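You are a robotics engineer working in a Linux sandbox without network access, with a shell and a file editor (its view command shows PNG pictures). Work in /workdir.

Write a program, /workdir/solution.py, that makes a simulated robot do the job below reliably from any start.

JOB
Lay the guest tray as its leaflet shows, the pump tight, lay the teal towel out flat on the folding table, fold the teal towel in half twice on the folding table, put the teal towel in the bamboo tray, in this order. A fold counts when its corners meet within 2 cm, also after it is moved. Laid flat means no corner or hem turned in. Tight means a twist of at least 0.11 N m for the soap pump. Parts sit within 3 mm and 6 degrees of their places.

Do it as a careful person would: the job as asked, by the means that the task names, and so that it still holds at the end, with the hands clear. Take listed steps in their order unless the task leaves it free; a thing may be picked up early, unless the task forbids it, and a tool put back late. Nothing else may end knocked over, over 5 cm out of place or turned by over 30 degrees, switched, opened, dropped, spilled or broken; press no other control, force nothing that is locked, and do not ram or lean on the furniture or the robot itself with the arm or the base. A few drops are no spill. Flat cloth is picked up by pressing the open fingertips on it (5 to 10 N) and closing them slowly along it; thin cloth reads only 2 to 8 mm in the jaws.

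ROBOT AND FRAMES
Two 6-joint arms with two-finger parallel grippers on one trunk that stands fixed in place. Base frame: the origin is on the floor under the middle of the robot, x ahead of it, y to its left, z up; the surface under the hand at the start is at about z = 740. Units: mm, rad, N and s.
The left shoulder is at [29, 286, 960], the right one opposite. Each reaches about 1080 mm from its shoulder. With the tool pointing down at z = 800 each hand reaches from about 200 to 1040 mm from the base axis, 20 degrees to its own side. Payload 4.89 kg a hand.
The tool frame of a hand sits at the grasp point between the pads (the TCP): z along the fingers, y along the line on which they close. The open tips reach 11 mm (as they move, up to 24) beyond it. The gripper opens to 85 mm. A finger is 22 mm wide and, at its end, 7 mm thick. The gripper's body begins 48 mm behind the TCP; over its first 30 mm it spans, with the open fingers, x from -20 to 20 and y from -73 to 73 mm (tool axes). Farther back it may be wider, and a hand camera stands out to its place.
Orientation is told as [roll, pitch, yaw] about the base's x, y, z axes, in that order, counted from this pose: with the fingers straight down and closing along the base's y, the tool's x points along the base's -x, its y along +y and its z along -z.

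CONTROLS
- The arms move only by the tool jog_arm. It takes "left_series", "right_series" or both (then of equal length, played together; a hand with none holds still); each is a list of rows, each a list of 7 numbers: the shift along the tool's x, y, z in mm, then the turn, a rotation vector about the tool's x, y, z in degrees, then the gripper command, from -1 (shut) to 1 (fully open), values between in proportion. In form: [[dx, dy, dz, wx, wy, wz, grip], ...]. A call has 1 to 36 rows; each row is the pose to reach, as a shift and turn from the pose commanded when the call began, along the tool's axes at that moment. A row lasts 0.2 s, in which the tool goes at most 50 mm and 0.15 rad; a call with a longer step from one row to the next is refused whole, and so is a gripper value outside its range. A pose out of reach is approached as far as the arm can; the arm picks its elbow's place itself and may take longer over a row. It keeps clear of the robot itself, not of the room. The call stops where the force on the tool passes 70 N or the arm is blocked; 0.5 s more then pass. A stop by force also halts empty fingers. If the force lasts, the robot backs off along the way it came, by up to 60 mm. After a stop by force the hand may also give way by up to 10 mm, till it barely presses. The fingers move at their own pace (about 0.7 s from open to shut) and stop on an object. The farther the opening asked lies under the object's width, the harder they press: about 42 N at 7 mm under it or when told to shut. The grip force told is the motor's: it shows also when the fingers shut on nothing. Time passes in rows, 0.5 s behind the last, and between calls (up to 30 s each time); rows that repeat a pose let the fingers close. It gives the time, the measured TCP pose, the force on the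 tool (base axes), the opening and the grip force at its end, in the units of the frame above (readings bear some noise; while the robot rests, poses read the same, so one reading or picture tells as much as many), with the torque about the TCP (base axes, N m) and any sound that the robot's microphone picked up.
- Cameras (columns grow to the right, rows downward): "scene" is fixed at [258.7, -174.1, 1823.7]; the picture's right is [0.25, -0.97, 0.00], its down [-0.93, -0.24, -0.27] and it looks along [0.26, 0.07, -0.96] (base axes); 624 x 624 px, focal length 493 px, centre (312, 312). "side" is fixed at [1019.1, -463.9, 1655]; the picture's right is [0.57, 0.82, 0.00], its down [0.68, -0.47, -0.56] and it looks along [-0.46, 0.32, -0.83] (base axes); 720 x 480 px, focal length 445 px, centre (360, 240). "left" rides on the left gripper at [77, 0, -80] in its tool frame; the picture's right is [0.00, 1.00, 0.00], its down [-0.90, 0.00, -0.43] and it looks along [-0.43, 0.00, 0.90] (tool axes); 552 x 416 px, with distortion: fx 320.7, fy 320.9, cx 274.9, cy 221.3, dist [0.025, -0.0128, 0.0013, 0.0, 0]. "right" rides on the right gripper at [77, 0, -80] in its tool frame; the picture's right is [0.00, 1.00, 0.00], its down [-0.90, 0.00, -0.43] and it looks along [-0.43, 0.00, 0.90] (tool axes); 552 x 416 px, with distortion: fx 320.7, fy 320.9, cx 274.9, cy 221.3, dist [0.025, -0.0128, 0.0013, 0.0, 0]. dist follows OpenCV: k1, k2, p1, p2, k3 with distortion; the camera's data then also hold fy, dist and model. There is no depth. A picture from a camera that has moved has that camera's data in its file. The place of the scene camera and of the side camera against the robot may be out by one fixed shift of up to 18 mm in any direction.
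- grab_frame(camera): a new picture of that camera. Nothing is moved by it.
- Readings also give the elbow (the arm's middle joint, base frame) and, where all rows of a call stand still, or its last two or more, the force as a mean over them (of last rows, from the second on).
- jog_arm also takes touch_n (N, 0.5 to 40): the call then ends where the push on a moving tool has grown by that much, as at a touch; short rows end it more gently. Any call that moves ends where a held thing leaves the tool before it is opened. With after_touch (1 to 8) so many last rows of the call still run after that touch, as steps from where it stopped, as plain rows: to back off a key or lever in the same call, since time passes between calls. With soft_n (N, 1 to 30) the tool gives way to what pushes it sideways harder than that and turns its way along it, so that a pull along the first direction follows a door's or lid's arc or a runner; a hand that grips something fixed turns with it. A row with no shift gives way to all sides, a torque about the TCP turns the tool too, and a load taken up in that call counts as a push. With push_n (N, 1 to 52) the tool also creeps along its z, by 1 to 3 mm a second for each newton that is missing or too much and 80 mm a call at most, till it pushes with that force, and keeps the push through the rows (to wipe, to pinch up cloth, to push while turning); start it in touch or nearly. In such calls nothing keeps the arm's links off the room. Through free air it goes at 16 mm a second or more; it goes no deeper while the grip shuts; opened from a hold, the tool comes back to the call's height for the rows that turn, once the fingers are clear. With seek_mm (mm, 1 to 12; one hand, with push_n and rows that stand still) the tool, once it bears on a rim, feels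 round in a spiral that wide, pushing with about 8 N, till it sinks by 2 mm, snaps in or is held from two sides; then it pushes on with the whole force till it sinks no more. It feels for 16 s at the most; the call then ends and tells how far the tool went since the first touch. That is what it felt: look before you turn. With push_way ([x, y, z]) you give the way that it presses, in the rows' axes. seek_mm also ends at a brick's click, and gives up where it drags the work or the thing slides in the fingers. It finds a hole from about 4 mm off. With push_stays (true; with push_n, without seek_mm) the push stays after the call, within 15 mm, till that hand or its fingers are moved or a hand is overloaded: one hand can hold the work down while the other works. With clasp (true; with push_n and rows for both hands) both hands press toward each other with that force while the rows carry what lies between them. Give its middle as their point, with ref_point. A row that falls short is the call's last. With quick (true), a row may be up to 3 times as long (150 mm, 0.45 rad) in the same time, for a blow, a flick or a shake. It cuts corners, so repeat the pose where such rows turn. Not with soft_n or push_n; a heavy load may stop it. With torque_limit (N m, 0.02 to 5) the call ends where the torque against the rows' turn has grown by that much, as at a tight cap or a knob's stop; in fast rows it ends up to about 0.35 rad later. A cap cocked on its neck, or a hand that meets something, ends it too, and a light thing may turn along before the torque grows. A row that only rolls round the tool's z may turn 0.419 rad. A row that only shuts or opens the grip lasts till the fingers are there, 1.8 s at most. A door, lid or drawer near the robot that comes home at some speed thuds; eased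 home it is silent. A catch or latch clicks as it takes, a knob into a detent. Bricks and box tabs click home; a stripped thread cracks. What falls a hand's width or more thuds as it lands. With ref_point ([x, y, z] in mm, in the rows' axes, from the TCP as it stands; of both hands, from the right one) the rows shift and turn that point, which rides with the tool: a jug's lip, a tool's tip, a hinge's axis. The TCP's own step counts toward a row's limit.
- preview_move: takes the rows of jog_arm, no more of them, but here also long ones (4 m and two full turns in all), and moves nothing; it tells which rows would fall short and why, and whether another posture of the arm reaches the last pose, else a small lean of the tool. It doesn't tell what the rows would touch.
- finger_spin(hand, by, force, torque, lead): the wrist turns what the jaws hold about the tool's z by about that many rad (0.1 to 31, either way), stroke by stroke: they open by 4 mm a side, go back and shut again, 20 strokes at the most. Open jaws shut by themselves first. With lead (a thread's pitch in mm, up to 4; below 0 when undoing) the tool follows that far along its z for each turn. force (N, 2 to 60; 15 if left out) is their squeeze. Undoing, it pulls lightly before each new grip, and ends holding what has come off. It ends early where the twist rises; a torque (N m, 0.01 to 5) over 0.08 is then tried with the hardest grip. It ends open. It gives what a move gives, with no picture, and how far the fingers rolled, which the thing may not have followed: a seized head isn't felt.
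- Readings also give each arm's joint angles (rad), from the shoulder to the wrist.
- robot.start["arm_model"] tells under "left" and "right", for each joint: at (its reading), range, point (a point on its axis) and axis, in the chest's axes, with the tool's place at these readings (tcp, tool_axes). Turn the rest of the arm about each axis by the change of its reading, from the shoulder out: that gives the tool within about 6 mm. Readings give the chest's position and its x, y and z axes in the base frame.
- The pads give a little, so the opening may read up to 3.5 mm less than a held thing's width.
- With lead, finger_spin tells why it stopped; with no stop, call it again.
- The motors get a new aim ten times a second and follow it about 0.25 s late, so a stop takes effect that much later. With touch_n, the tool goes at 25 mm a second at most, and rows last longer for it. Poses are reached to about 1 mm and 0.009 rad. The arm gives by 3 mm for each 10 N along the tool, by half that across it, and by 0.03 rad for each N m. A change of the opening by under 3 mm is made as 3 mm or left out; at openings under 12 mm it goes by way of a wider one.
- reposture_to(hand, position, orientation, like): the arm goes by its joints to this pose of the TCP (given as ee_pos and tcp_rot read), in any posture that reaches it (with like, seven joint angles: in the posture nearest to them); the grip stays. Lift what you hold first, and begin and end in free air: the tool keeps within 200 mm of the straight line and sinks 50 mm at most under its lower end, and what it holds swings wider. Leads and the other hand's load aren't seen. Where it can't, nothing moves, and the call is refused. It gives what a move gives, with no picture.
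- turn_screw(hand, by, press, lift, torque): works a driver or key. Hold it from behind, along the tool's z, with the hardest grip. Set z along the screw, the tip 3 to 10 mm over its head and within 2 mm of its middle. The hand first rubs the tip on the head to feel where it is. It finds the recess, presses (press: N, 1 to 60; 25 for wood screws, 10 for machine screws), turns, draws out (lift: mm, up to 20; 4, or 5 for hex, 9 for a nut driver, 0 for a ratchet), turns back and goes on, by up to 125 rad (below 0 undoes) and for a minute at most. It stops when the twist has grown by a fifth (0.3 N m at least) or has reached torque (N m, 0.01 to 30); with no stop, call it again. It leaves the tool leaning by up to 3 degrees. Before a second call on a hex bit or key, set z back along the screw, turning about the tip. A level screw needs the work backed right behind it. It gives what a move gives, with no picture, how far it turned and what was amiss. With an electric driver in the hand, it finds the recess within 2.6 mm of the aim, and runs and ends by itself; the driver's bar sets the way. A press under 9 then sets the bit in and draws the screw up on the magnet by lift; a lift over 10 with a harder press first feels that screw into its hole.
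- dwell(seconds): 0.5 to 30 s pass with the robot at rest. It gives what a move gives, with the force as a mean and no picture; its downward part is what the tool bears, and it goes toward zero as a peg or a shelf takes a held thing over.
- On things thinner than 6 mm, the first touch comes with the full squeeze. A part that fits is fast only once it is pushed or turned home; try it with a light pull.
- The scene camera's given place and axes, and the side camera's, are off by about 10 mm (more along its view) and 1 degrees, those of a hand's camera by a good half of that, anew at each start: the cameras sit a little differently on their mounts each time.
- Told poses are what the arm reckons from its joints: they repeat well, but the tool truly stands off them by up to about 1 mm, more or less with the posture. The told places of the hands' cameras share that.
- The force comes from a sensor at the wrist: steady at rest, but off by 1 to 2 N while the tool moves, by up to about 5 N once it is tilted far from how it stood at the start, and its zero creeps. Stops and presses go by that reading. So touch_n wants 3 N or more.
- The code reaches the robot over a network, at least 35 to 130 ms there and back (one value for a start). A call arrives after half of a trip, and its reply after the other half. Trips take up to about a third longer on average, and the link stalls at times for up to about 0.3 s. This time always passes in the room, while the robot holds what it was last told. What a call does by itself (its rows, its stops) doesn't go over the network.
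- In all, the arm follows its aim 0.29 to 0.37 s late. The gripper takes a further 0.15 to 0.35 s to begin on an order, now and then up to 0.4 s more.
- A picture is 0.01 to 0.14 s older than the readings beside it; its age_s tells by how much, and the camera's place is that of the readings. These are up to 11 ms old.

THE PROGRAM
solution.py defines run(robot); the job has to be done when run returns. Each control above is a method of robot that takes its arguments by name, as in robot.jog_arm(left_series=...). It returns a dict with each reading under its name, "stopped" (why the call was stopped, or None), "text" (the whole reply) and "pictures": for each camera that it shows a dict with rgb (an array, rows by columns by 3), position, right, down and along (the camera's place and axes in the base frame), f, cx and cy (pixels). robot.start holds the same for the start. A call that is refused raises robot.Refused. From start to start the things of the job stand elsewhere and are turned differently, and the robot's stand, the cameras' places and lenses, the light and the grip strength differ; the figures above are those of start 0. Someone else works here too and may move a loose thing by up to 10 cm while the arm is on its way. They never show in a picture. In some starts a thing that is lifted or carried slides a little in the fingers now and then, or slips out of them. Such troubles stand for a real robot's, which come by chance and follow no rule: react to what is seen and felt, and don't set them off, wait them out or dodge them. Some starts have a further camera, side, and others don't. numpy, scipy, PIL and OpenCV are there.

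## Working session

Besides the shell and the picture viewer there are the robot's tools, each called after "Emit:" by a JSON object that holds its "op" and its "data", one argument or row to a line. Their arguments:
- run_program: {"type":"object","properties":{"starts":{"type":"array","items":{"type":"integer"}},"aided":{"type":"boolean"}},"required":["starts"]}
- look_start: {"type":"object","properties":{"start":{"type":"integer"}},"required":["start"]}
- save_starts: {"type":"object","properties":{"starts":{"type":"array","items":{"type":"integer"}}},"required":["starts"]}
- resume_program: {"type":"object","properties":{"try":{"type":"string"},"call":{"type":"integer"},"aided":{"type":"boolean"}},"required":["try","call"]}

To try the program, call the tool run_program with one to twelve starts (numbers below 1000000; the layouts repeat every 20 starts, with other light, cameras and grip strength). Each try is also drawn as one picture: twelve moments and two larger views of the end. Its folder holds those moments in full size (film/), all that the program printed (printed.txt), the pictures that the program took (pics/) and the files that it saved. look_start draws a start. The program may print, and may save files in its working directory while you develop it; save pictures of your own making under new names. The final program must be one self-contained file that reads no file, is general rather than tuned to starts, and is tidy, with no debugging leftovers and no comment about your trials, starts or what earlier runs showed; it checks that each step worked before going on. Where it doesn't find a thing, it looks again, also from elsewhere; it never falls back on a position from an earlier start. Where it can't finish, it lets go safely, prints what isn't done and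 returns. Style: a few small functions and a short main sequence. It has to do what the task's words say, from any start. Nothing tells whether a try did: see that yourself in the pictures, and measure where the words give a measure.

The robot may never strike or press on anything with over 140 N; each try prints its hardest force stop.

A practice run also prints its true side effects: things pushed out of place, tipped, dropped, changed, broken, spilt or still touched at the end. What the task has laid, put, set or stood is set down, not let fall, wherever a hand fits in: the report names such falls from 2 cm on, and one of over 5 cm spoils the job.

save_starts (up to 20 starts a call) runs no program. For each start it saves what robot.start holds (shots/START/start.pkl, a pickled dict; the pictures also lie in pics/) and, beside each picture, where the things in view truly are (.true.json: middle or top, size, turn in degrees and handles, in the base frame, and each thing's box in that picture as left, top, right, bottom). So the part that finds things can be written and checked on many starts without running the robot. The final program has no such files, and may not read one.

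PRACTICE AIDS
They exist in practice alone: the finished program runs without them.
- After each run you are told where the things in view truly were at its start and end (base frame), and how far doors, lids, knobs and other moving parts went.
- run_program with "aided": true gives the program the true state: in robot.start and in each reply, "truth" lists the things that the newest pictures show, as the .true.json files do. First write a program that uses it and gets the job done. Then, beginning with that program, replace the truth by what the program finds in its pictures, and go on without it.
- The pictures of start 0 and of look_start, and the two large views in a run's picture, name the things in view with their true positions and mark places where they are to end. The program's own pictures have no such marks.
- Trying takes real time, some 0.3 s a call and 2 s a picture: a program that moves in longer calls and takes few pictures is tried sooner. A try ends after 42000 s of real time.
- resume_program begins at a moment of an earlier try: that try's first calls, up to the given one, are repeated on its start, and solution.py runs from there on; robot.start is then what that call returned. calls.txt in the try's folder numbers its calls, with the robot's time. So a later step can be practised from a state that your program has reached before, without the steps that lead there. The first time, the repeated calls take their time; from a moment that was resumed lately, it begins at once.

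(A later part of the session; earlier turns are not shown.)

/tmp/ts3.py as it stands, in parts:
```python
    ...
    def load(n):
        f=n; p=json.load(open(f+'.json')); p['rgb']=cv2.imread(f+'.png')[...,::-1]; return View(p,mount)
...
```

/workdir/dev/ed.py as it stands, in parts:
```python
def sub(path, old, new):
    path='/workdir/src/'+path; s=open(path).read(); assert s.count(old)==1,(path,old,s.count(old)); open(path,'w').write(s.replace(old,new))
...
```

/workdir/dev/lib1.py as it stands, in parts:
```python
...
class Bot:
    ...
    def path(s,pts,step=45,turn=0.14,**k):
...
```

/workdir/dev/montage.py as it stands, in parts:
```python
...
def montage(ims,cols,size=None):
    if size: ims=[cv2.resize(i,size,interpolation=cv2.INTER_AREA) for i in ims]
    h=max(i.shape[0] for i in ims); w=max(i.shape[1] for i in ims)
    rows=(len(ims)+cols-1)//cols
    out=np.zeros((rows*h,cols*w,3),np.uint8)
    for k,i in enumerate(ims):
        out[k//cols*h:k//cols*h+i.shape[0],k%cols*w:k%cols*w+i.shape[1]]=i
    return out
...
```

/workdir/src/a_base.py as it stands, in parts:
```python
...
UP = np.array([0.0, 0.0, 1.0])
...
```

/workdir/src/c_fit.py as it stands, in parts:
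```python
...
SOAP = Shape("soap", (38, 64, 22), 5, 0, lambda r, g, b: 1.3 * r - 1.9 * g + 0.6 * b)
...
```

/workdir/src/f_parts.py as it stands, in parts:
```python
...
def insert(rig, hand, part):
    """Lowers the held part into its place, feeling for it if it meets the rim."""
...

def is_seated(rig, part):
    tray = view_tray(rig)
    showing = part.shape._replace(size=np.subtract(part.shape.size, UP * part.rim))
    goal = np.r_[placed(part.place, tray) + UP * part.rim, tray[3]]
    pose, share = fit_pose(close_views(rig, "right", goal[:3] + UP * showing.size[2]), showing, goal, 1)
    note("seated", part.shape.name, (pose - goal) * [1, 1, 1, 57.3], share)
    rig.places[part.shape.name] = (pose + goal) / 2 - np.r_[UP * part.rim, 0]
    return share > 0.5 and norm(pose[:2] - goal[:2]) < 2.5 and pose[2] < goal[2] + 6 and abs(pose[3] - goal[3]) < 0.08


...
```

```bash
cd /workdir; cat src/g_pump.py; grep -n -B3 -A12 "steps farther" runs/043_start4/log.txt | cut -c1-170 | head -60
```

```text
# ---------------------------------------------------------------- mounting the pump

COLLAR, COLLAR_WIDTH = 76.0, 30.0
TIP_IN_STAND, TIP_ON_NECK = TABLE + 14, TABLE + 37
THREAD = 4 * np.pi - 0.08
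ROLL = np.array([0, 0, 0, 0, 0, 1.0])


def neck(rig):
    return rig.places[BOTTLE.name][:3]


def round_views(rig, hand, target, distance):
    return [rig.glance(hand, target, distance, yaw) for yaw in (0, -1, 1)]


def pump_on_bottle(rig):
    place = placed(BOTTLE_PART.place, view_tray(rig))
    views = round_views(rig, "right", at(place, TABLE + 110), 200)
    pump, value = max((standing_pump(views, place, TIP_ON_NECK + lift, 8) for lift in (-5, 2)), key=lambda pair: pair[1])
    note("on bottle", pump.tip - place, np.degrees(wrap(bearing(pump.spout) - rig.places[TRAY.name][3] - np.pi)), value)
    rig.places[BOTTLE.name][:2] = (pump.tip[:2] + place[:2]) / 2 if value > 0.38 else place[:2]
    return pump if value > 0.38 else None


def check_standing(rig, pump):
    """Looks closely with the hand that reaches the pump and, if possible, the bottle too."""
    hand = max(HANDS, key=lambda each: min(spare_reach(each, at(point, CLEAR + 30)) for point in (pump.tip, neck(rig))))
    hand = hand if spare_reach(hand, at(pump.tip, CLEAR + 30)) > 0 else OTHER[hand]
    return hand, *standing_pump(round_views(rig, hand, pump.tip + UP * 80, 200), pump.tip, TIP_IN_STAND, 15)


def check_lying(rig, pump, limit):
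    """Looks closely from above and from both sides."""
    middle = pump.tip + 40 * pump.axis
    hand = "left" if spare_reach("left", at(middle, CLEAR)) > 40 else "right"
    views = [rig.glance(hand, middle, 250, bearing(pump.axis) + quarter * np.pi / 2, lean)
             for quarter, lean in ((1, -0.3), (0, 0.15), (-1, -0.3))]
    return hand, *lying_pump(views, middle, limit)


def find_pump(rig):
    """The loose pump, standing or lying, and the hand that is to take it."""
    limit = far_limit(rig)
    for spot in lookouts(rig.places["pump"]):
        views = round_views(rig, nearer_hand(spot), spot, 400)
        pump, value = standing_pump(views, spot, TIP_IN_STAND, 150)
        note("standing", pump.tip, pump.spout, value)
        if value > 0.38 and norm(pump.tip[:2] - neck(rig)[:2]) > 40:
            hand, pump, value = check_standing(rig, pump)
            note("close", pump.tip, pump.spout, value)
            if value > 0.42:
                return pump, hand
        pump, value = lying_pump(views, spot, limit)
        note("lying", pump.tip, pump.axis, value)
        if value > 0.35:
            hand, pump, value = check_lying(rig, pump, limit)
            note("close", pump.tip, pump.axis, value)
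            if value > 0.55:
                return pump, hand
    raise Trouble("the pump is not to be seen")


def grip_collar(rig, hand, pump):
    close_on(rig, hand, pump.tip + UP * COLLAR, tool_axes(wrap(bearing(pump.spout), np.pi)), COLLAR_WIDTH)


def grip_lying(rig, hand, pump):
    """Grips the lying pump by its collar or else by its tube, wherever the fingers get well past it."""
    axes = tool_axes(bearing(pump.axis))
    for needed, (along, width) in product((7, 2), ((58, COLLAR_WIDTH), (30, 5), (10, 5))):
        point = pump.tip + along * pump.axis
        low = at(point, max(point[2] - 15, TABLE + 1) + tip_reach(width))
        rig.opening[hand] = width + 13
        rig.travel(hand, at(low, ABOVE), axes)
        touched = rig.move(hand, low, axes, touch_n=4)
        depth = point[2] + tip_reach(width) - rig.position(hand)[2]
        note("lying grip", along, touched, depth)
        if depth > needed:
            rig.shift(hand, UP * (1 + touched))
            squeeze(rig, hand, width)
            return width


def offer(rig, pump):
    """The left hand tilts the pump's head up toward the right shoulder; gives the pump as it then is."""
    own = np.array([pump.tip - rig.position("left"), pump.axis, pump.spout]) @ rig.axes("left")
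    own[:2, 1] = 0
    axes = tool_axes(-2.3, np.arcsin(pump.axis[2]) / 2 - np.pi / 4)
    away = free_spot(rig, HANDS) - SHOULDER["right"]
    spot = SHOULDER["right"] + unit(away) * max(norm(away), 560)
    rig.travel("left", at(spot, TABLE + 160) - axes @ (own[0] + COLLAR * own[1]), axes)
    tip, axis, spout = own @ rig.axes("left").T
    return Pump(rig.position("left") + tip, unit(axis), spout)


def hand_over(rig, pump):
    """The right hand takes the collar from the left one, crosswise, with its camera on the spout's side."""
    collar, front = pump.tip + COLLAR * pump.axis, rig.axes("left")[:, 1]
    front = front * np.sign(front @ pump.spout)
    axes = np.c_[front, np.cross(front, pump.axis), -pump.axis]
    rig.opening["right"] = COLLAR_WIDTH + 20
    rig.fly("right", collar + 55 * pump.axis, axes)
    rig.settle("right", collar + 55 * pump.axis, axes)
    try:
        if rig.move("right", collar, axes, touch_n=6):
            note("met", (rig.position("right") - collar) @ axes, rig.force("right") @ axes)
            raise Trouble("the right hand met something at the pump")
        rig.settle("right", collar, axes)
        squeeze(rig, "right", COLLAR_WIDTH)
    except Trouble:
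        rig.shift("right", 120 * pump.axis)
        raise
    note("handed", rig.force("left"), rig.force("right"))
    rig.grip("left", COLLAR_WIDTH + 14)
    rig.shift("left", -70 * rig.axes("left")[:, 2])


def take_pump(rig):
    """Gets the pump's collar into a hand that reaches the bottle, and gives that hand."""
    for _ in range(4):
        pump, hand = find_pump(rig)
        rig.places["pump"], rig.load = pump.tip, "pump"
        if pump.axis is UP:
            grip_collar(rig, hand, pump)
            rig.shift(hand, UP * 70)
            if spare_reach(hand, at(neck(rig), CLEAR + 20)) > 5:
                return hand
            set_aside(rig, hand, tipped=True)
            continue
        width = grip_lying(rig, hand, pump)
        if width is None:
            raise Trouble("the fingers find no room round the pump")
        if hand == "left" and width == COLLAR_WIDTH:
            hand_over(rig, offer(rig, pump))
            return "right"
        set_aside(rig, hand)
    raise Trouble("no hand gets the pump to the bottle")


def drop_in(rig, hand):
    """Lowers the held pump's tube into the bottle, and gives the hand."""
    seat, axes = at(neck(rig), TIP_ON_NECK + COLLAR), tool_axes(rig.places[TRAY.name][3])
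    rig.travel(hand, seat + UP * 90, axes)
    for x, y in ((0, 0), (4, 0), (-4, 0), (0, 4), (0, -4), (8, 0), (-8, 0), (12, 0), (-12, 0)):
        over = seat + axes @ [x, y, -72]
        rig.move(hand, over, axes)
        rig.settle(hand, over, axes, COLLAR)
        touched = rig.shift(hand, -UP * 32, touch_n=3)
        note("drop", x, y, touched, rig.position(hand) - seat)
        if not touched:
            return hand
        rig.move(hand, at(rig.position(hand), over[2]))
    set_aside(rig, hand, tipped=True)
    raise Trouble("the pump's tube did not go into the bottle")


def twist(rig, hand, angle):
    """Turns the held collar clockwise by angle; tells whether it became tight on the way."""
    goal, rest = rig.yaw(hand) - angle, rig.twisting(hand)
    turns = np.linspace(0, np.degrees(angle), int(abs(angle) / 0.12) + 2)[1:]
    if rig.steps(hand, np.outer(turns, ROLL), push_n=4, torque_limit=0.13):
        note("torque", np.degrees(rig.yaw(hand) - goal), rig.twisting(hand), rig.state["stopped"][:100])
        for _ in range(int((rig.yaw(hand) - goal) / 0.05)):
            rig.steps(hand, [3 * ROLL] * 3)
            note("twist", np.degrees(rig.yaw(hand) - goal), rig.twisting(hand), rest)
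            if rig.twisting(hand) - rest > 0.17:
                return True
    return False


def turn_collar(rig, hand, angle):
    """Turns the held collar clockwise by angle, half a turn to a grip; gives the turn at which it was tight, or 0."""
    place, way, turned = at(neck(rig), TIP_ON_NECK + COLLAR + 1), np.sign(angle), 0
    for _ in range(9):
        yaw = rig.yaw(hand)
        tight = twist(rig, hand, way * min(way * (angle - turned), max(way * yaw + 1.6, 1)))
        turned += yaw - rig.yaw(hand)
        note("stroke", np.degrees(turned), rig.position(hand) - place, rig.twisting(hand), tight)
        if tight or way * (angle - turned) < 0.03:
            break
        axes = tool_axes(wrap(rig.yaw(hand), np.pi, way * 0.7))
        rig.grip(hand, 85)
        rig.move(hand, place, axes)
        rig.settle(hand, place, axes)
        squeeze(rig, hand, COLLAR_WIDTH)
    return turned if tight else 0


def aim_spout(rig, hand):
    """The tool's axes at which the held pump has to meet the thread for its spout to end as the leaflet shows."""
    view, axes = rig.look(hand), rig.axes(hand)
    view.clear[:] = True
    spout = find_spout([view], rig.position(hand) + COLLAR * axes[:, 2], -axes[:, 2], axes[:, 0])
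    note("held spout", np.degrees(bearing(spout @ axes)))
    return tool_axes(rig.places[TRAY.name][3] + THREAD + bearing(spout @ axes))


def seat_collar(rig, hand, axes):
    """Taps the collar on the neck's rim, then at ever new points round the middle, till it sinks over the neck."""
    over, heights = at(neck(rig), TIP_ON_NECK + COLLAR + 16), []
    for offset in [(0, 3)] + [heading(2.4 * k) * np.sqrt(k) * (0.7, 0.35) for k in range(45)]:
        point = over + axes @ at(offset, 0)
        rig.follow({hand: (at(rig.position(hand), over[2]), None)}, {hand: (point, axes)})
        rig.settle(hand, point, axes, 25)
        rig.shift(hand, -UP * 24, touch_n=3, pace=1.5)
        heights.append(rig.position(hand)[2])
        note("tap", np.array(offset), heights[-1] - TIP_ON_NECK - COLLAR)
        if len(heights) > 1 and heights[-1] < np.median(heights[:-1]) - 2.3:
            return
        over[2] = np.median(heights) + 3


def unscrew(rig, hand, extra=0.0):
    """Undoes the held pump, turning on by extra beyond the start of the thread, and lifts it just off the neck."""
    rig.steps(hand, np.outer([6, 12, 18, 24], -ROLL))
    turn_collar(rig, hand, -THREAD - extra)
    rig.steps(hand, np.outer(range(1, 9), [0, 0, -1, 0, 0, -5]))


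def screw_on(rig, hand):
    """Sets the pump on the neck and screws it down; takes it off again unless it is tight at the end of the thread."""
    rig.places["pump"], rig.load = neck(rig), None
    seat_collar(rig, hand, aim_spout(rig, hand))
    note("dropped")
    if turn_collar(rig, hand, THREAD + 2 * np.pi) < THREAD - np.pi / 2:
        unscrew(rig, hand)
        rig.load = "pump"
        rig.shift(hand, UP * 70)
        set_aside(rig, hand, tipped=True)
        raise Trouble("the pump does not get tight")
    let_go(rig, hand)


def spout_error(rig, pump):
    """How far anticlockwise the spout stands from pointing toward the tray's large compartment."""
    return wrap(bearing(-pump.spout) - rig.places[TRAY.name][3])


def take_off(rig, pump):
    """Unscrews the pump from the bottle, and gives the hand that holds it."""
    grip_collar(rig, "right", pump)
    unscrew(rig, "right", wrap(-spout_error(rig, pump), near=np.pi - 0.2))
    return "right"


def mount_pump(rig):
    """Screws the pump tight on the bottle, and sets it on anew if its spout does not come to point as the leaflet shows."""
    rig.load = None
    pump = pump_on_bottle(rig) if norm(rig.places["pump"][:2] - neck(rig)[:2]) < 100 else None
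    for _ in range(4):
        screw_on(rig, take_off(rig, pump) if pump else drop_in(rig, take_pump(rig)))
        pump = pump_on_bottle(rig)
        if not pump:
            raise Trouble("the pump is not seen on the bottle")
        if abs(spout_error(rig, pump) - 0.01) < 0.08:
            break
10- 140.7 standing [567.27, 254.23, 754.0] [0.45, 0.89, 0.0] 0.38
11- 152.9 close [571.38, 250.33, 754.0] [0.68, -0.73, -0.0] 0.31
12- 152.9 lying [354.37, 382.57, 754.34] [0.71, -0.47, 0.52] 0.68
13: 170.1 trouble mount_pump Refused('row 1 steps farther than a row can; nothing moved') Traceback (most recent call last):
14-  File "solution.py", line 1531, in attempt
15-    step(rig, *arguments)
16-    ~~~~^^^^^^^^^^^^^^^^^
17-  File "solution.py", line 1107, in mount_pump
18-    screw_on(rig, take_off(rig, pump) if pump else drop_in(rig, take_pump(rig)))
19-                                                                ~~~~~~~~~^^^^^
20-  File "solution.py", line 977, in take_pump
21-    pump, hand = find_pump(rig)
22-                 ~~~~~~~~~^^^^^
23-  File "solution.py", line 912, in find_pump
24-    hand, pump, value = check_lying(rig, pump, limit)
25-                        ~~~~~~~~~~~^^^^^^^^^^^^^^^^^^
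--
51-           ~~~~~~~~~~~~^^
54:Refused: row 1 steps farther than a row can; nothing moved
55-
56- 196.7 standing [567.09, 254.63, 754.0] [0.44, 0.9, 0.0] 0.37
57- 196.7 lying [355.32, 382.92, 751.12] [0.68, -0.47, 0.55] 0.64
58: 214.5 trouble mount_pump Refused('row 1 steps farther than a row can; nothing moved') Traceback (most recent call last):
59-  File "solution.py", line 1531, in attempt
60-    step(rig, *arguments)
61-    ~~~~^^^^^^^^^^^^^^^^^
62-  File "solution.py", line 1107, in mount_pump
63-    screw_on(rig, take_off(rig, pump) if pump else drop_in(rig, take_pump(rig)))
64-                                                                ~~~~~~~~~^^^^^
65-  File "solution.py", line 977, in take_pump
66-    pump, hand = find_pump(rig)
67-                 ~~~~~~~~~^^^^^
68-  File "solution.py", line 912, in find_pump
69-    hand, pump, value = check_lying(rig, pump, limit)
70-                        ~~~~~~~~~~~^^^^^^^^^^^^^^^^^^
--
96-           ~~~~~~~~~~~~^^
99:Refused: row 1 steps farther than a row can; nothing moved
100-
101- 240.3 standing [567.24, 254.11, 754.0] [0.41, 0.91, 0.0] 0.37
102- 240.3 lying [356.64, 381.14, 758.86] [0.77, -0.52, 0.39] 0.68
103: 258.0 trouble mount_pump Refused('row 1 steps farther than a row can; nothing moved') Traceback (most recent call last):
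104-  File "solution.py", line 1531, in attempt
105-    step(rig, *arguments)
106-    ~~~~^^^^^^^^^^^^^^^^^
107-  File "solution.py", line 1107, in mount_pump
108-    screw_on(rig, take_off(rig, pump) if pump else drop_in(rig, take_pump(rig)))
109-                                                                ~~~~~~~~~^^^^^
110-  File "solution.py", line 977, in take_pump
111-    pump, hand = find_pump(rig)
112-                 ~~~~~~~~~^^^^^
113-  File "solution.py", line 912, in find_pump
114-    hand, pump, value = check_lying(rig, pump, limit)
115-                        ~~~~~~~~~~~^^^^^^^^^^^^^^^^^^
--
141-           ~~~~~~~~~~~~^^
```

```bash
cd /workdir; grep -vE "^ {2,}(File|[a-z~^]|\^)|^Refused|^$" runs/043_start4/log.txt | cut -c1-170 | grep -vE " tap | twist |pump \[|torque" | head -120
```

```text
  44.0 calibration right 1.0 [-1.39, -0.64, 3.03, 0.81, -8.58, 8.29] 1
  62.8 calibration left 0.67 [-3.76, -0.69, -15.33, 17.53, 1.85, 0.11] 3
  62.8 done finding the things
  75.1 tray [551.45, -265.5, 740.0, -0.09] 1.0
  81.4 locate bottle left (44, 44, 73) [580.42, 319.7, 744.41, 1.5] 0.68
 107.6 inserted bottle [-0.52, -0.04, -0.2]
 122.5 tray [551.59, -265.36, 740.0, -0.09] 0.92
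 128.7 seated bottle [-0.36, -0.25, 0.86, -0.62] 0.76
 128.7 done the bottle in its pocket
 140.7 standing [567.27, 254.23, 754.0] [0.45, 0.89, 0.0] 0.38
 152.9 close [571.38, 250.33, 754.0] [0.68, -0.73, -0.0] 0.31
 152.9 lying [354.37, 382.57, 754.34] [0.71, -0.47, 0.52] 0.68
 170.1 trouble mount_pump Refused('row 1 steps farther than a row can; nothing moved') Traceback (most recent call last):
                {hand: (at(position, max(position[2], high)), axes)}, {hand: (position, axes)})
 196.7 standing [567.09, 254.63, 754.0] [0.44, 0.9, 0.0] 0.37
 196.7 lying [355.32, 382.92, 751.12] [0.68, -0.47, 0.55] 0.64
 214.5 trouble mount_pump Refused('row 1 steps farther than a row can; nothing moved') Traceback (most recent call last):
                {hand: (at(position, max(position[2], high)), axes)}, {hand: (position, axes)})
 240.3 standing [567.24, 254.11, 754.0] [0.41, 0.91, 0.0] 0.37
 240.3 lying [356.64, 381.14, 758.86] [0.77, -0.52, 0.39] 0.68
 258.0 trouble mount_pump Refused('row 1 steps farther than a row can; nothing moved') Traceback (most recent call last):
                {hand: (at(position, max(position[2], high)), axes)}, {hand: (position, axes)})
 286.2 standing [565.77, 251.71, 754.0] [0.42, 0.91, 0.0] 0.37
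 286.2 lying [356.49, 380.77, 762.33] [0.83, -0.52, 0.22] 0.67
 300.8 close [345.9, 382.94, 777.64] [0.85, -0.43, -0.29] 0.97
 319.6 lying grip 58 True 9.51
 347.7 handed [1.7, -1.0, -2.3] [1.0, -1.6, -0.5]
 369.1 drop 0 0 False [0.3, -0.6, 39.7]
 369.1 held spout -7.98
 386.3 dropped
 389.5 stroke 73.68 [0.1, 0.6, -2.0] 0.03 False
 412.2 stroke 253.42 [0.0, 0.6, -0.9] 0.02 False
 431.6 stroke 432.87 [-0.2, 0.2, -0.7] 0.02 False
 452.1 stroke 613.7 [0.1, -0.1, -1.7] 0.04 False
 474.7 stroke 713.79 [-0.3, 0.5, -0.6] 0.19 True
 483.6 tray [551.36, -265.36, 740.0, -0.09] 0.93
 495.8 on bottle [0.43, 0.58, 27.0] -2.78 0.56
 495.8 done the pump tight on the bottle
 503.6 tray [551.44, -265.44, 740.0, -0.09] 0.94
 509.6 locate dish right (54, 80, 27) [492.57, 290.89, 744.53, -0.08] 1.0
 534.6 inserted dish [0.23, -0.27, 1.3]
 546.0 tray [551.46, -265.53, 740.0, -0.09] 0.94
 552.2 seated dish [-0.24, 0.5, 0.44, -0.47] 1.0
 552.2 done the dish in its pocket
 558.6 tray [551.56, -265.53, 740.0, -0.09] 0.93
 564.4 locate soap left (22, 38, 64) [803.68, 87.68, 758.71, -0.14, -0.19, 0.31] 0.47
 572.6 locate soap right (38, 64, 22) [701.77, -197.14, 741.18, -0.09] 0.47
 579.5 locate soap left (38, 64, 22) [1162.92, -372.61, 733.36, 1.56] 0.2
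 606.0 locate soap right (38, 64, 22) [415.65, 296.39, 744.69, -0.08] 1.0
 635.0 inserted soap [0.35, 0.59, 0.9]
 646.4 tray [551.63, -265.37, 740.0, -0.09] 0.94
 652.6 seated soap [-0.36, 0.3, 0.91, -0.25] 0.83
 652.6 done the soap in the dish
 664.1 flat? 2 [206.14, 118.79, 249.48, 37.0] 0.19 37.88 -0.27 0.36 55.24
 664.1 seen 2 open 0.23 top 815.0 sides [206.0, 119.0, 249.0, 37.0] [[597, 23, 743], [695, 42, 754], [600, -65, 788], [443, 81, 743]]
 681.9 pinched [(np.float64(770.2), 2.9), (np.float64(770.8), 6.4)]
 694.6 stretched 374.0 [2.9, 5.2]
 710.0 flat? 3 [277.85, 332.9, 91.73, 286.11] 0.58 126.77 -0.08 7.62 0.0
 710.0 seen 2 open 0.6 top 767.0 sides [278.0, 333.0, 92.0, 286.0] [[404, -138, 764], [693, -144, 752], [432, -59, 749], [403, 154, 745]]
 722.5 pinched [(np.float64(766.9), 6.1), (np.float64(768.9), 4.3)]
 731.0 stretched 261.7 [4.9, 3.2]
 746.2 flat? 4 [302.02, 303.31, 293.17, 294.54] 1.03 0.81 0.0 10.7 0.0
 746.2 seen 2 open 0.99 top 751.0 sides [302.0, 303.0, 293.0, 295.0] [[392, -135, 746], [698, -139, 745], [696, 170, 743], [396, 159, 749]]
 768.2 pinched [(np.float64(767.0), 5.5), (np.float64(767.1), 3.2)]
 776.5 stretched 271.4 [3.2, 2.3]
 796.0 flat? 4 [293.26, 291.5, 291.88, 295.78] 1.01 3.25 -0.0 10.58 0.0
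 796.0 seen 2 open 0.98 top 750.0 sides [293.0, 291.0, 292.0, 296.0] [[390, -137, 743], [691, -131, 749], [688, 161, 743], [391, 164, 749]]
 808.1 pinched [(np.float64(766.9), 6.7), (np.float64(766.8), 4.1)]
 816.1 stretched 265.5 [6.4, 4.1]
 831.0 flat? 4 [290.07, 300.78, 286.93, 291.47] 1.01 7.03 0.04 10.45 0.0
 831.0 seen 2 open 0.99 top 751.0 sides [290.0, 301.0, 287.0, 291.0] [[396, -135, 743], [696, -121, 749], [681, 180, 743], [387, 156, 749]]
 844.3 pinched [(np.float64(767.3), 3.5), (np.float64(767.2), 4.3)]
 852.5 stretched 268.5 [3.2, 3.5]
 868.2 flat? 4 [293.14, 290.91, 295.59, 300.68] 1.01 8.05 -0.03 14.68 0.0
 868.2 seen 2 open 0.99 top 750.0 sides [293.0, 291.0, 296.0, 301.0] [[388, -132, 743], [687, -131, 750], [693, 159, 743], [390, 174, 746]]
 885.1 pinched [(np.float64(767.4), 3.5), (np.float64(766.7), 6.7)]
 896.2 stretched 261.5 [3.2, 6.4]
 915.6 flat? 4 [289.39, 295.6, 289.64, 277.98] 0.97 11.48 -0.04 5.0 0.0
 915.6 seen 2 open 0.96 top 764.0 sides [289.0, 296.0, 290.0, 278.0] [[399, 144, 743], [398, -136, 756], [684, -161, 759], [698, 139, 746]]
 931.0 pinched [(np.float64(767.1), 3.5), (np.float64(766.9), 4.3)]
 942.0 stretched 258.82 [3.5, 4.1]
 956.6 flat? 3 [271.78, 292.4, 294.99, 276.75] 0.97 2.29 0.03 4.3 0.0
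 956.6 seen 2 open 0.97 top 775.0 sides [272.0, 292.0, 295.0, 277.0] [[691, 151, 743], [390, 138, 749], [406, -148, 775], [706, -140, 743]]
 972.3 pinched [(np.float64(767.4), 4.1), (np.float64(767.4), 5.2)]
 983.0 stretched 250.63 [3.5, 4.1]
1002.3 flat? 4 [275.06, 301.87, 291.36, 287.08] 0.98 12.42 -0.03 8.11 0.0
1002.3 seen 2 open 0.96 top 765.0 sides [275.0, 302.0, 291.0, 287.0] [[395, 150, 743], [408, -139, 752], [689, -156, 743], [696, 151, 743]]
1018.9 pinched [(np.float64(766.7), 3.5), (np.float64(766.5), 4.3)]
1030.2 stretched 268.3 [3.5, 4.1]
1044.2 flat? 3 [281.1, 296.41, 295.43, 267.33] 0.98 11.93 0.05 4.9 0.0
1044.2 seen 2 open 0.97 top 775.0 sides [281.0, 296.0, 295.0, 267.0] [[691, 149, 743], [391, 137, 750], [410, -147, 775], [710, -143, 743]]
1057.5 pinched [(np.float64(767.0), 3.2), (np.float64(767.0), 3.5)]
1068.4 stretched 258.2 [3.2, 3.5]
1087.1 flat? 4 [285.32, 303.08, 293.25, 284.53] 1.0 12.87 -0.02 7.14 0.0
1087.1 seen 2 open 0.98 top 760.0 sides [285.0, 303.0, 293.0, 285.0] [[395, 151, 743], [404, -137, 759], [694, -154, 743], [696, 153, 743]]
1103.0 pinched [(np.float64(767.4), 3.5), (np.float64(766.9), 4.3)]
1114.0 stretched 263.43 [3.2, 4.1]
1128.6 flat? 3 [276.06, 291.28, 297.52, 268.19] 0.97 2.36 0.02 4.56 0.0
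1128.6 seen 2 open 0.96 top 777.0 sides [276.0, 291.0, 298.0, 268.0] [[691, 152, 743], [389, 139, 750], [409, -148, 777], [698, -140, 743]]
1141.6 pinched [(np.float64(767.5), 3.2), (np.float64(767.1), 4.1)]
1152.6 stretched 264.36 [3.2, 3.5]
1172.0 flat? 4 [280.79, 302.93, 287.71, 287.26] 1.0 16.8 -0.04 7.59 0.0
1172.0 seen 2 open 0.98 top 767.0 sides [281.0, 303.0, 288.0, 287.0] [[397, 150, 743], [411, -135, 767], [693, -156, 743], [696, 151, 743]]
1187.1 pinched [(np.float64(767.1), 3.5), (np.float64(766.6), 4.3)]
1197.9 stretched 265.2 [3.2, 4.1]
1213.0 flat? 3 [282.6, 285.4, 297.68, 272.73] 0.98 2.26 0.0 6.72 0.0
1213.0 seen 2 open 0.96 top 773.0 sides [283.0, 285.0, 298.0, 273.0] [[694, 151, 743], [390, 143, 749], [408, -145, 773], [698, -139, 743]]
1229.1 pinched [(np.float64(767.4), 5.5), (np.float64(767.1), 4.3)]
1240.6 stretched 260.5 [2.3, 4.1]
1252.8 trouble fold_and_stow Trouble('the towel does not come to lie flat') 
1269.9 flat? 4 [291.6, 301.08, 291.32, 282.28] 1.02 4.65 -0.03 3.74 0.0
1269.9 seen 2 open 1.0 top 754.0 sides [292.0, 301.0, 291.0, 282.0] [[394, 157, 743], [392, -129, 743], [690, -146, 743], [693, 161, 743]]
1286.2 pinched [(np.float64(766.6), 3.5), (np.float64(766.8), 4.3)]
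1297.1 stretched 258.23 [3.5, 4.1]
1312.7 flat? 3 [266.76, 292.71, 292.67, 270.96] 0.98 7.85 0.0 0.0 0.0
1312.7 seen 2 open 0.97 top 773.0 sides [267.0, 293.0, 293.0, 271.0] [[693, 155, 743], [392, 145, 743], [410, -144, 773], [701, -135, 743]]
1325.6 pinched [(np.float64(766.8), 3.2), (np.float64(766.7), 4.3)]
1337.3 stretched 257.5 [3.2, 4.1]
1356.5 flat? 3 [271.17, 303.04, 293.17, 284.6] 0.99 18.08 -0.06 0.0 0.0
1356.5 seen 2 open 0.98 top 769.0 sides [271.0, 303.0, 293.0, 285.0] [[395, 159, 743], [403, -135, 743], [680, -157, 743], [694, 151, 743]]
```

```bash
cd /workdir; python3 - <<'E'
import cv2,glob,numpy as np,sys
sys.path.insert(0,'dev'); from montage import montage
P=sorted([p for p in glob.glob('runs/043_start4/pics/*.png') if '/000_' not in p],key=lambda p:int(p.split('/')[-1].split('_')[0]))
cv2.imwrite('view/a.png',montage([cv2.imread(p) for p in P[:4]],2))
E
cat shots/4/*/000_scene.true.json 2>/dev/null | head -c 300; ls shots | wc -l; ls shots | head -5; ls shots/4 shots/4/pics
```

```text
{"time_s": 0.0, "things": [{"name": "bamboo tray", "centre": [552.0, -265.0, 750.0], "size": [226.0, 324.0, 20.0], "yaw": -95.0, "tilt": 0, "foot_top_z": [740.0, 760.0], "box": [141, 267, 286, 446]}, {"name": "square soap bottle", "centre": [580.0, 321.0, 788.0], "size": [44.0, 44.0, 88.0], "yaw": -40
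0
1
10
1000
1001
shots/4:
pics
start.pkl

shots/4/pics:
000_left.json
000_left.png
000_left.true.json
000_right.json
000_right.png
000_right.true.json
000_scene.json
000_scene.png
000_scene.true.json
000_side.json
000_side.png
000_side.true.json
```

View /workdir/view/a.png

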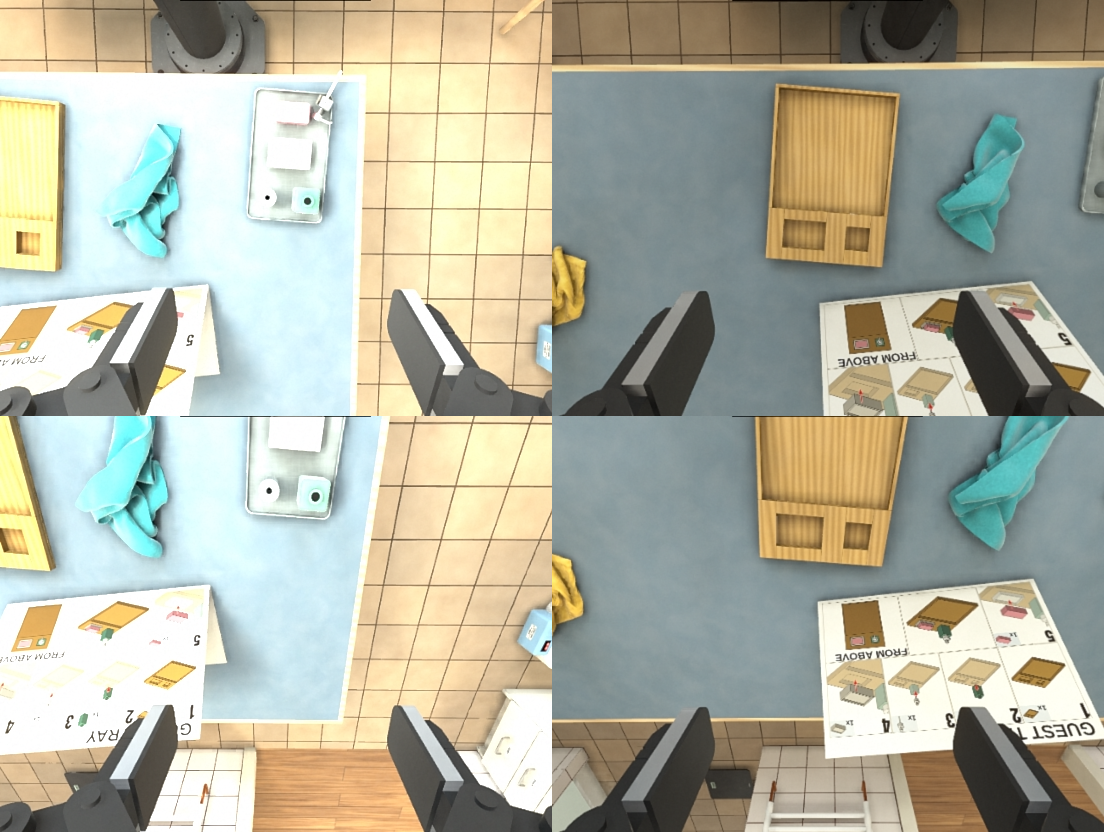

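```bash
cd /workdir; for d in runs/04[13]_start*; do echo ${d#runs/} $(grep "on bottle" $d/log.txt | awk '{print $(NF-1)"("$NF")"}') " | " $(grep "stroke.*True" $d/log.txt | awk '{print $3}') " | " $(grep -c " tap " $d/log.txt); done; cat > /tmp/r1.py <<'E'
import pickle,numpy as np
from numpy.linalg import norm
F=[f for f in pickle.load(open('/tmp/folds.pkl','rb')) if 'c1' in f and f['s']!='4']
R=np.array([f['R']@(f['c1'][1,:2]-f['c1'][0,:2]) for f in F]); L=np.array([f['R']@(f['c1'][2,:2]-f['c1'][3,:2]) for f in F]); P=np.array([f['first']%2 for f in F])
print(len(F)); 
for p in (0,1): print(p,np.sort(R[P==p,0]).round().astype(int),np.sort(L[P==p,0]).round().astype(int),sep='\n')
for d in range(0,9,1): print(d,(norm(R+[d,0],axis=1)<15).sum(),(norm(L+[d,0],axis=1)<15).sum(),(abs(R[:,0]+d)<8).sum())
E
python3 /tmp/r1.py
```

```text
041_start160 9.07(0.54) -2.0(0.51)  |  725.88 718.03  |  4
041_start161 3.57(0.53)  |  716.94  |  13
041_start163 6.02(0.59) -4.07(0.61) -3.04(0.6)  |  714.76 717.8 719.75  |  8
041_start166 -0.52(0.55)  |  717.52  |  11
041_start167 0.09(0.55)  |  717.8  |  5
041_start169 -2.54(0.52)  |  720.15  |  9
041_start172 13.88(0.51) 2.9(0.52)  |  715.85 716.08  |  12
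041_start173 1.87(0.55)  |  719.52  |  2
041_start174 -0.49(0.61)  |  714.02  |  2
041_start177 1.93(0.51)  |  711.84  |  2
041_start179 9.02(0.6) -0.06(0.57)  |  714.19 717.97  |  5
041_start4  |   |  0
043_start1001 -2.35(0.61)  |  715.74  |  4
043_start138 -5.29(0.58) -10.11(0.56) -7.28(0.57) -4.22(0.55)  |  717.0 719.52 725.54 715.4  |  11
043_start172 7.78(0.51) -0.21(0.51)  |  713.68 717.4  |  11
043_start186 -34.93(0.52) 8.02(0.56) 6.04(0.55) 3.0(0.53)  |  764.1 714.36 714.59 716.6  |  57
043_start191 0.4(0.59)  |  714.88  |  2
043_start193 14.93(0.56) 0.94(0.57)  |  712.82 715.91  |  5
043_start194 -0.6(0.55)  |  714.99  |  4
043_start195 5.49(0.6) 2.45(0.58)  |  717.34 716.03  |  10
043_start197 8.21(0.51) -2.84(0.57)  |  712.53 716.71  |  9
043_start198 -7.32(0.54) -2.41(0.52)  |  721.64 717.86  |  12
043_start199 80.25(0.52) 4.16(0.51)  |  1007.6 715.17  |  48
043_start4 -2.78(0.56)  |  713.79  |  3
63
0
[-27 -22 -20 -17 -16 -11 -10  -9  -6  -6  -4  -4  -2  -2  -2  -1   0   0
   1   2   2   2   3   3   5   6   6   6   6   6   9  11  13]
[-17 -15 -14 -12 -10  -9  -9  -8  -5  -3  -3  -2  -2  -1   0   0   0   1
   1   1   1   1   2   2   2   3   3   3   4   5   9   9  12]
1
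[-23 -22 -21 -21 -19 -16 -14 -13 -13 -11 -10 -10  -9  -9  -9  -8  -7  -7
  -7  -7  -6  -5  -3  -3  -3  -2  -1  -1   0   3]
[-18 -11 -10  -9  -5  -4  -4  -2  -1  -1  -1  -1   0   0   0   1   1   2
   3   3   4   4   5   5   5   5   6   8  11  12]
0 44 53 36
1 44 54 39
2 43 54 39
3 45 54 39
4 44 54 40
5 45 53 40
6 44 52 36
7 43 51 36
8 42 48 36
```

```bash
cd /workdir; cat dev/ed.py dev/final.py dev/lint.py; cat > /tmp/p1.py <<'E'
from ed import *
sub('f_parts','''    showing = part.shape._replace(size=np.subtract(part.shape.size, UP * part.rim))
''','''    showing = part.shape._replace(size=np.subtract(part.shape.size, UP * part.rim))
    if part.shape is SOAP:
        showing = showing._replace(colour=lambda r, g, b: SOAP.colour(r, g, b) + 0.5 * r)
''')
sub('f_parts','def is_seated(rig, part):\n','def is_seated(rig, part):\n    """Whether what shows of the part above the rim is in its place; the soap also stands out as brighter than its well."""\n')
sub('f_parts','pose[2] < goal[2] + 6','pose[2] < goal[2] + 4')
E

```

```text
def sub(path, old, new):
    path='/workdir/src/'+path; s=open(path).read(); assert s.count(old)==1,(path,old,s.count(old)); open(path,'w').write(s.replace(old,new))
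def cut(path, start, end, new):
    path='/workdir/src/'+path; s=open(path).read(); a=s.index(start); b=s.index(end,a) if end else len(s); open(path,'w').write(s[:a]+new+s[b:])
import glob,re
s=''.join(open(f).read() for f in sorted(glob.glob('/workdir/src/*.py')))
print(re.sub(r'(?m)^ *(note|record)\(.*\n','',s),end='')
import ast,builtins,sys,re
src=open('/workdir/solution.py').read(); t=ast.parse(src)
defined=set(dir(builtins))|{n.id for n in ast.walk(t) if isinstance(n,ast.Name) and isinstance(n.ctx,ast.Store)}|{n.name for n in ast.walk(t) if isinstance(n,(ast.FunctionDef,ast.ClassDef))}|{a.arg for a in ast.walk(t) if isinstance(a,ast.arg)}|{(a.asname or a.name) for n in ast.walk(t) if isinstance(n,(ast.Import,ast.ImportFrom)) for a in n.names}|{n.name for n in ast.walk(t) if isinstance(n,ast.ExceptHandler)}
used={n.id for n in ast.walk(t) if isinstance(n,ast.Name) and isinstance(n.ctx,ast.Load)}|{n.attr for n in ast.walk(t) if isinstance(n,ast.Attribute)}
print('undefined',{n.id for n in ast.walk(t) if isinstance(n,ast.Name) and isinstance(n.ctx,ast.Load)}-defined)
top={n.name for n in ast.walk(t) if isinstance(n,(ast.FunctionDef,ast.ClassDef))}|{x.id for n in t.body if isinstance(n,ast.Assign) for x in ast.walk(n) if isinstance(x,ast.Name) and isinstance(x.ctx,ast.Store)}
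print('unused',top-used-{'run','__init__'})
import symtable
G={s.get_name() for s in symtable.symtable(src,'s','exec').get_symbols() if s.is_assigned() or s.is_imported() or s.is_namespace()}|set(dir(builtins))
def walk(tb):
    for s in tb.get_symbols():
        if s.is_global() and s.is_referenced() and s.get_name() not in G: print('missing global',tb.get_name(),s.get_name())
    for c in tb.get_children(): walk(c)
walk(symtable.symtable(src,'s','exec'))
print(len(src.splitlines()),'lines; longest',max(map(len,src.splitlines())))
```

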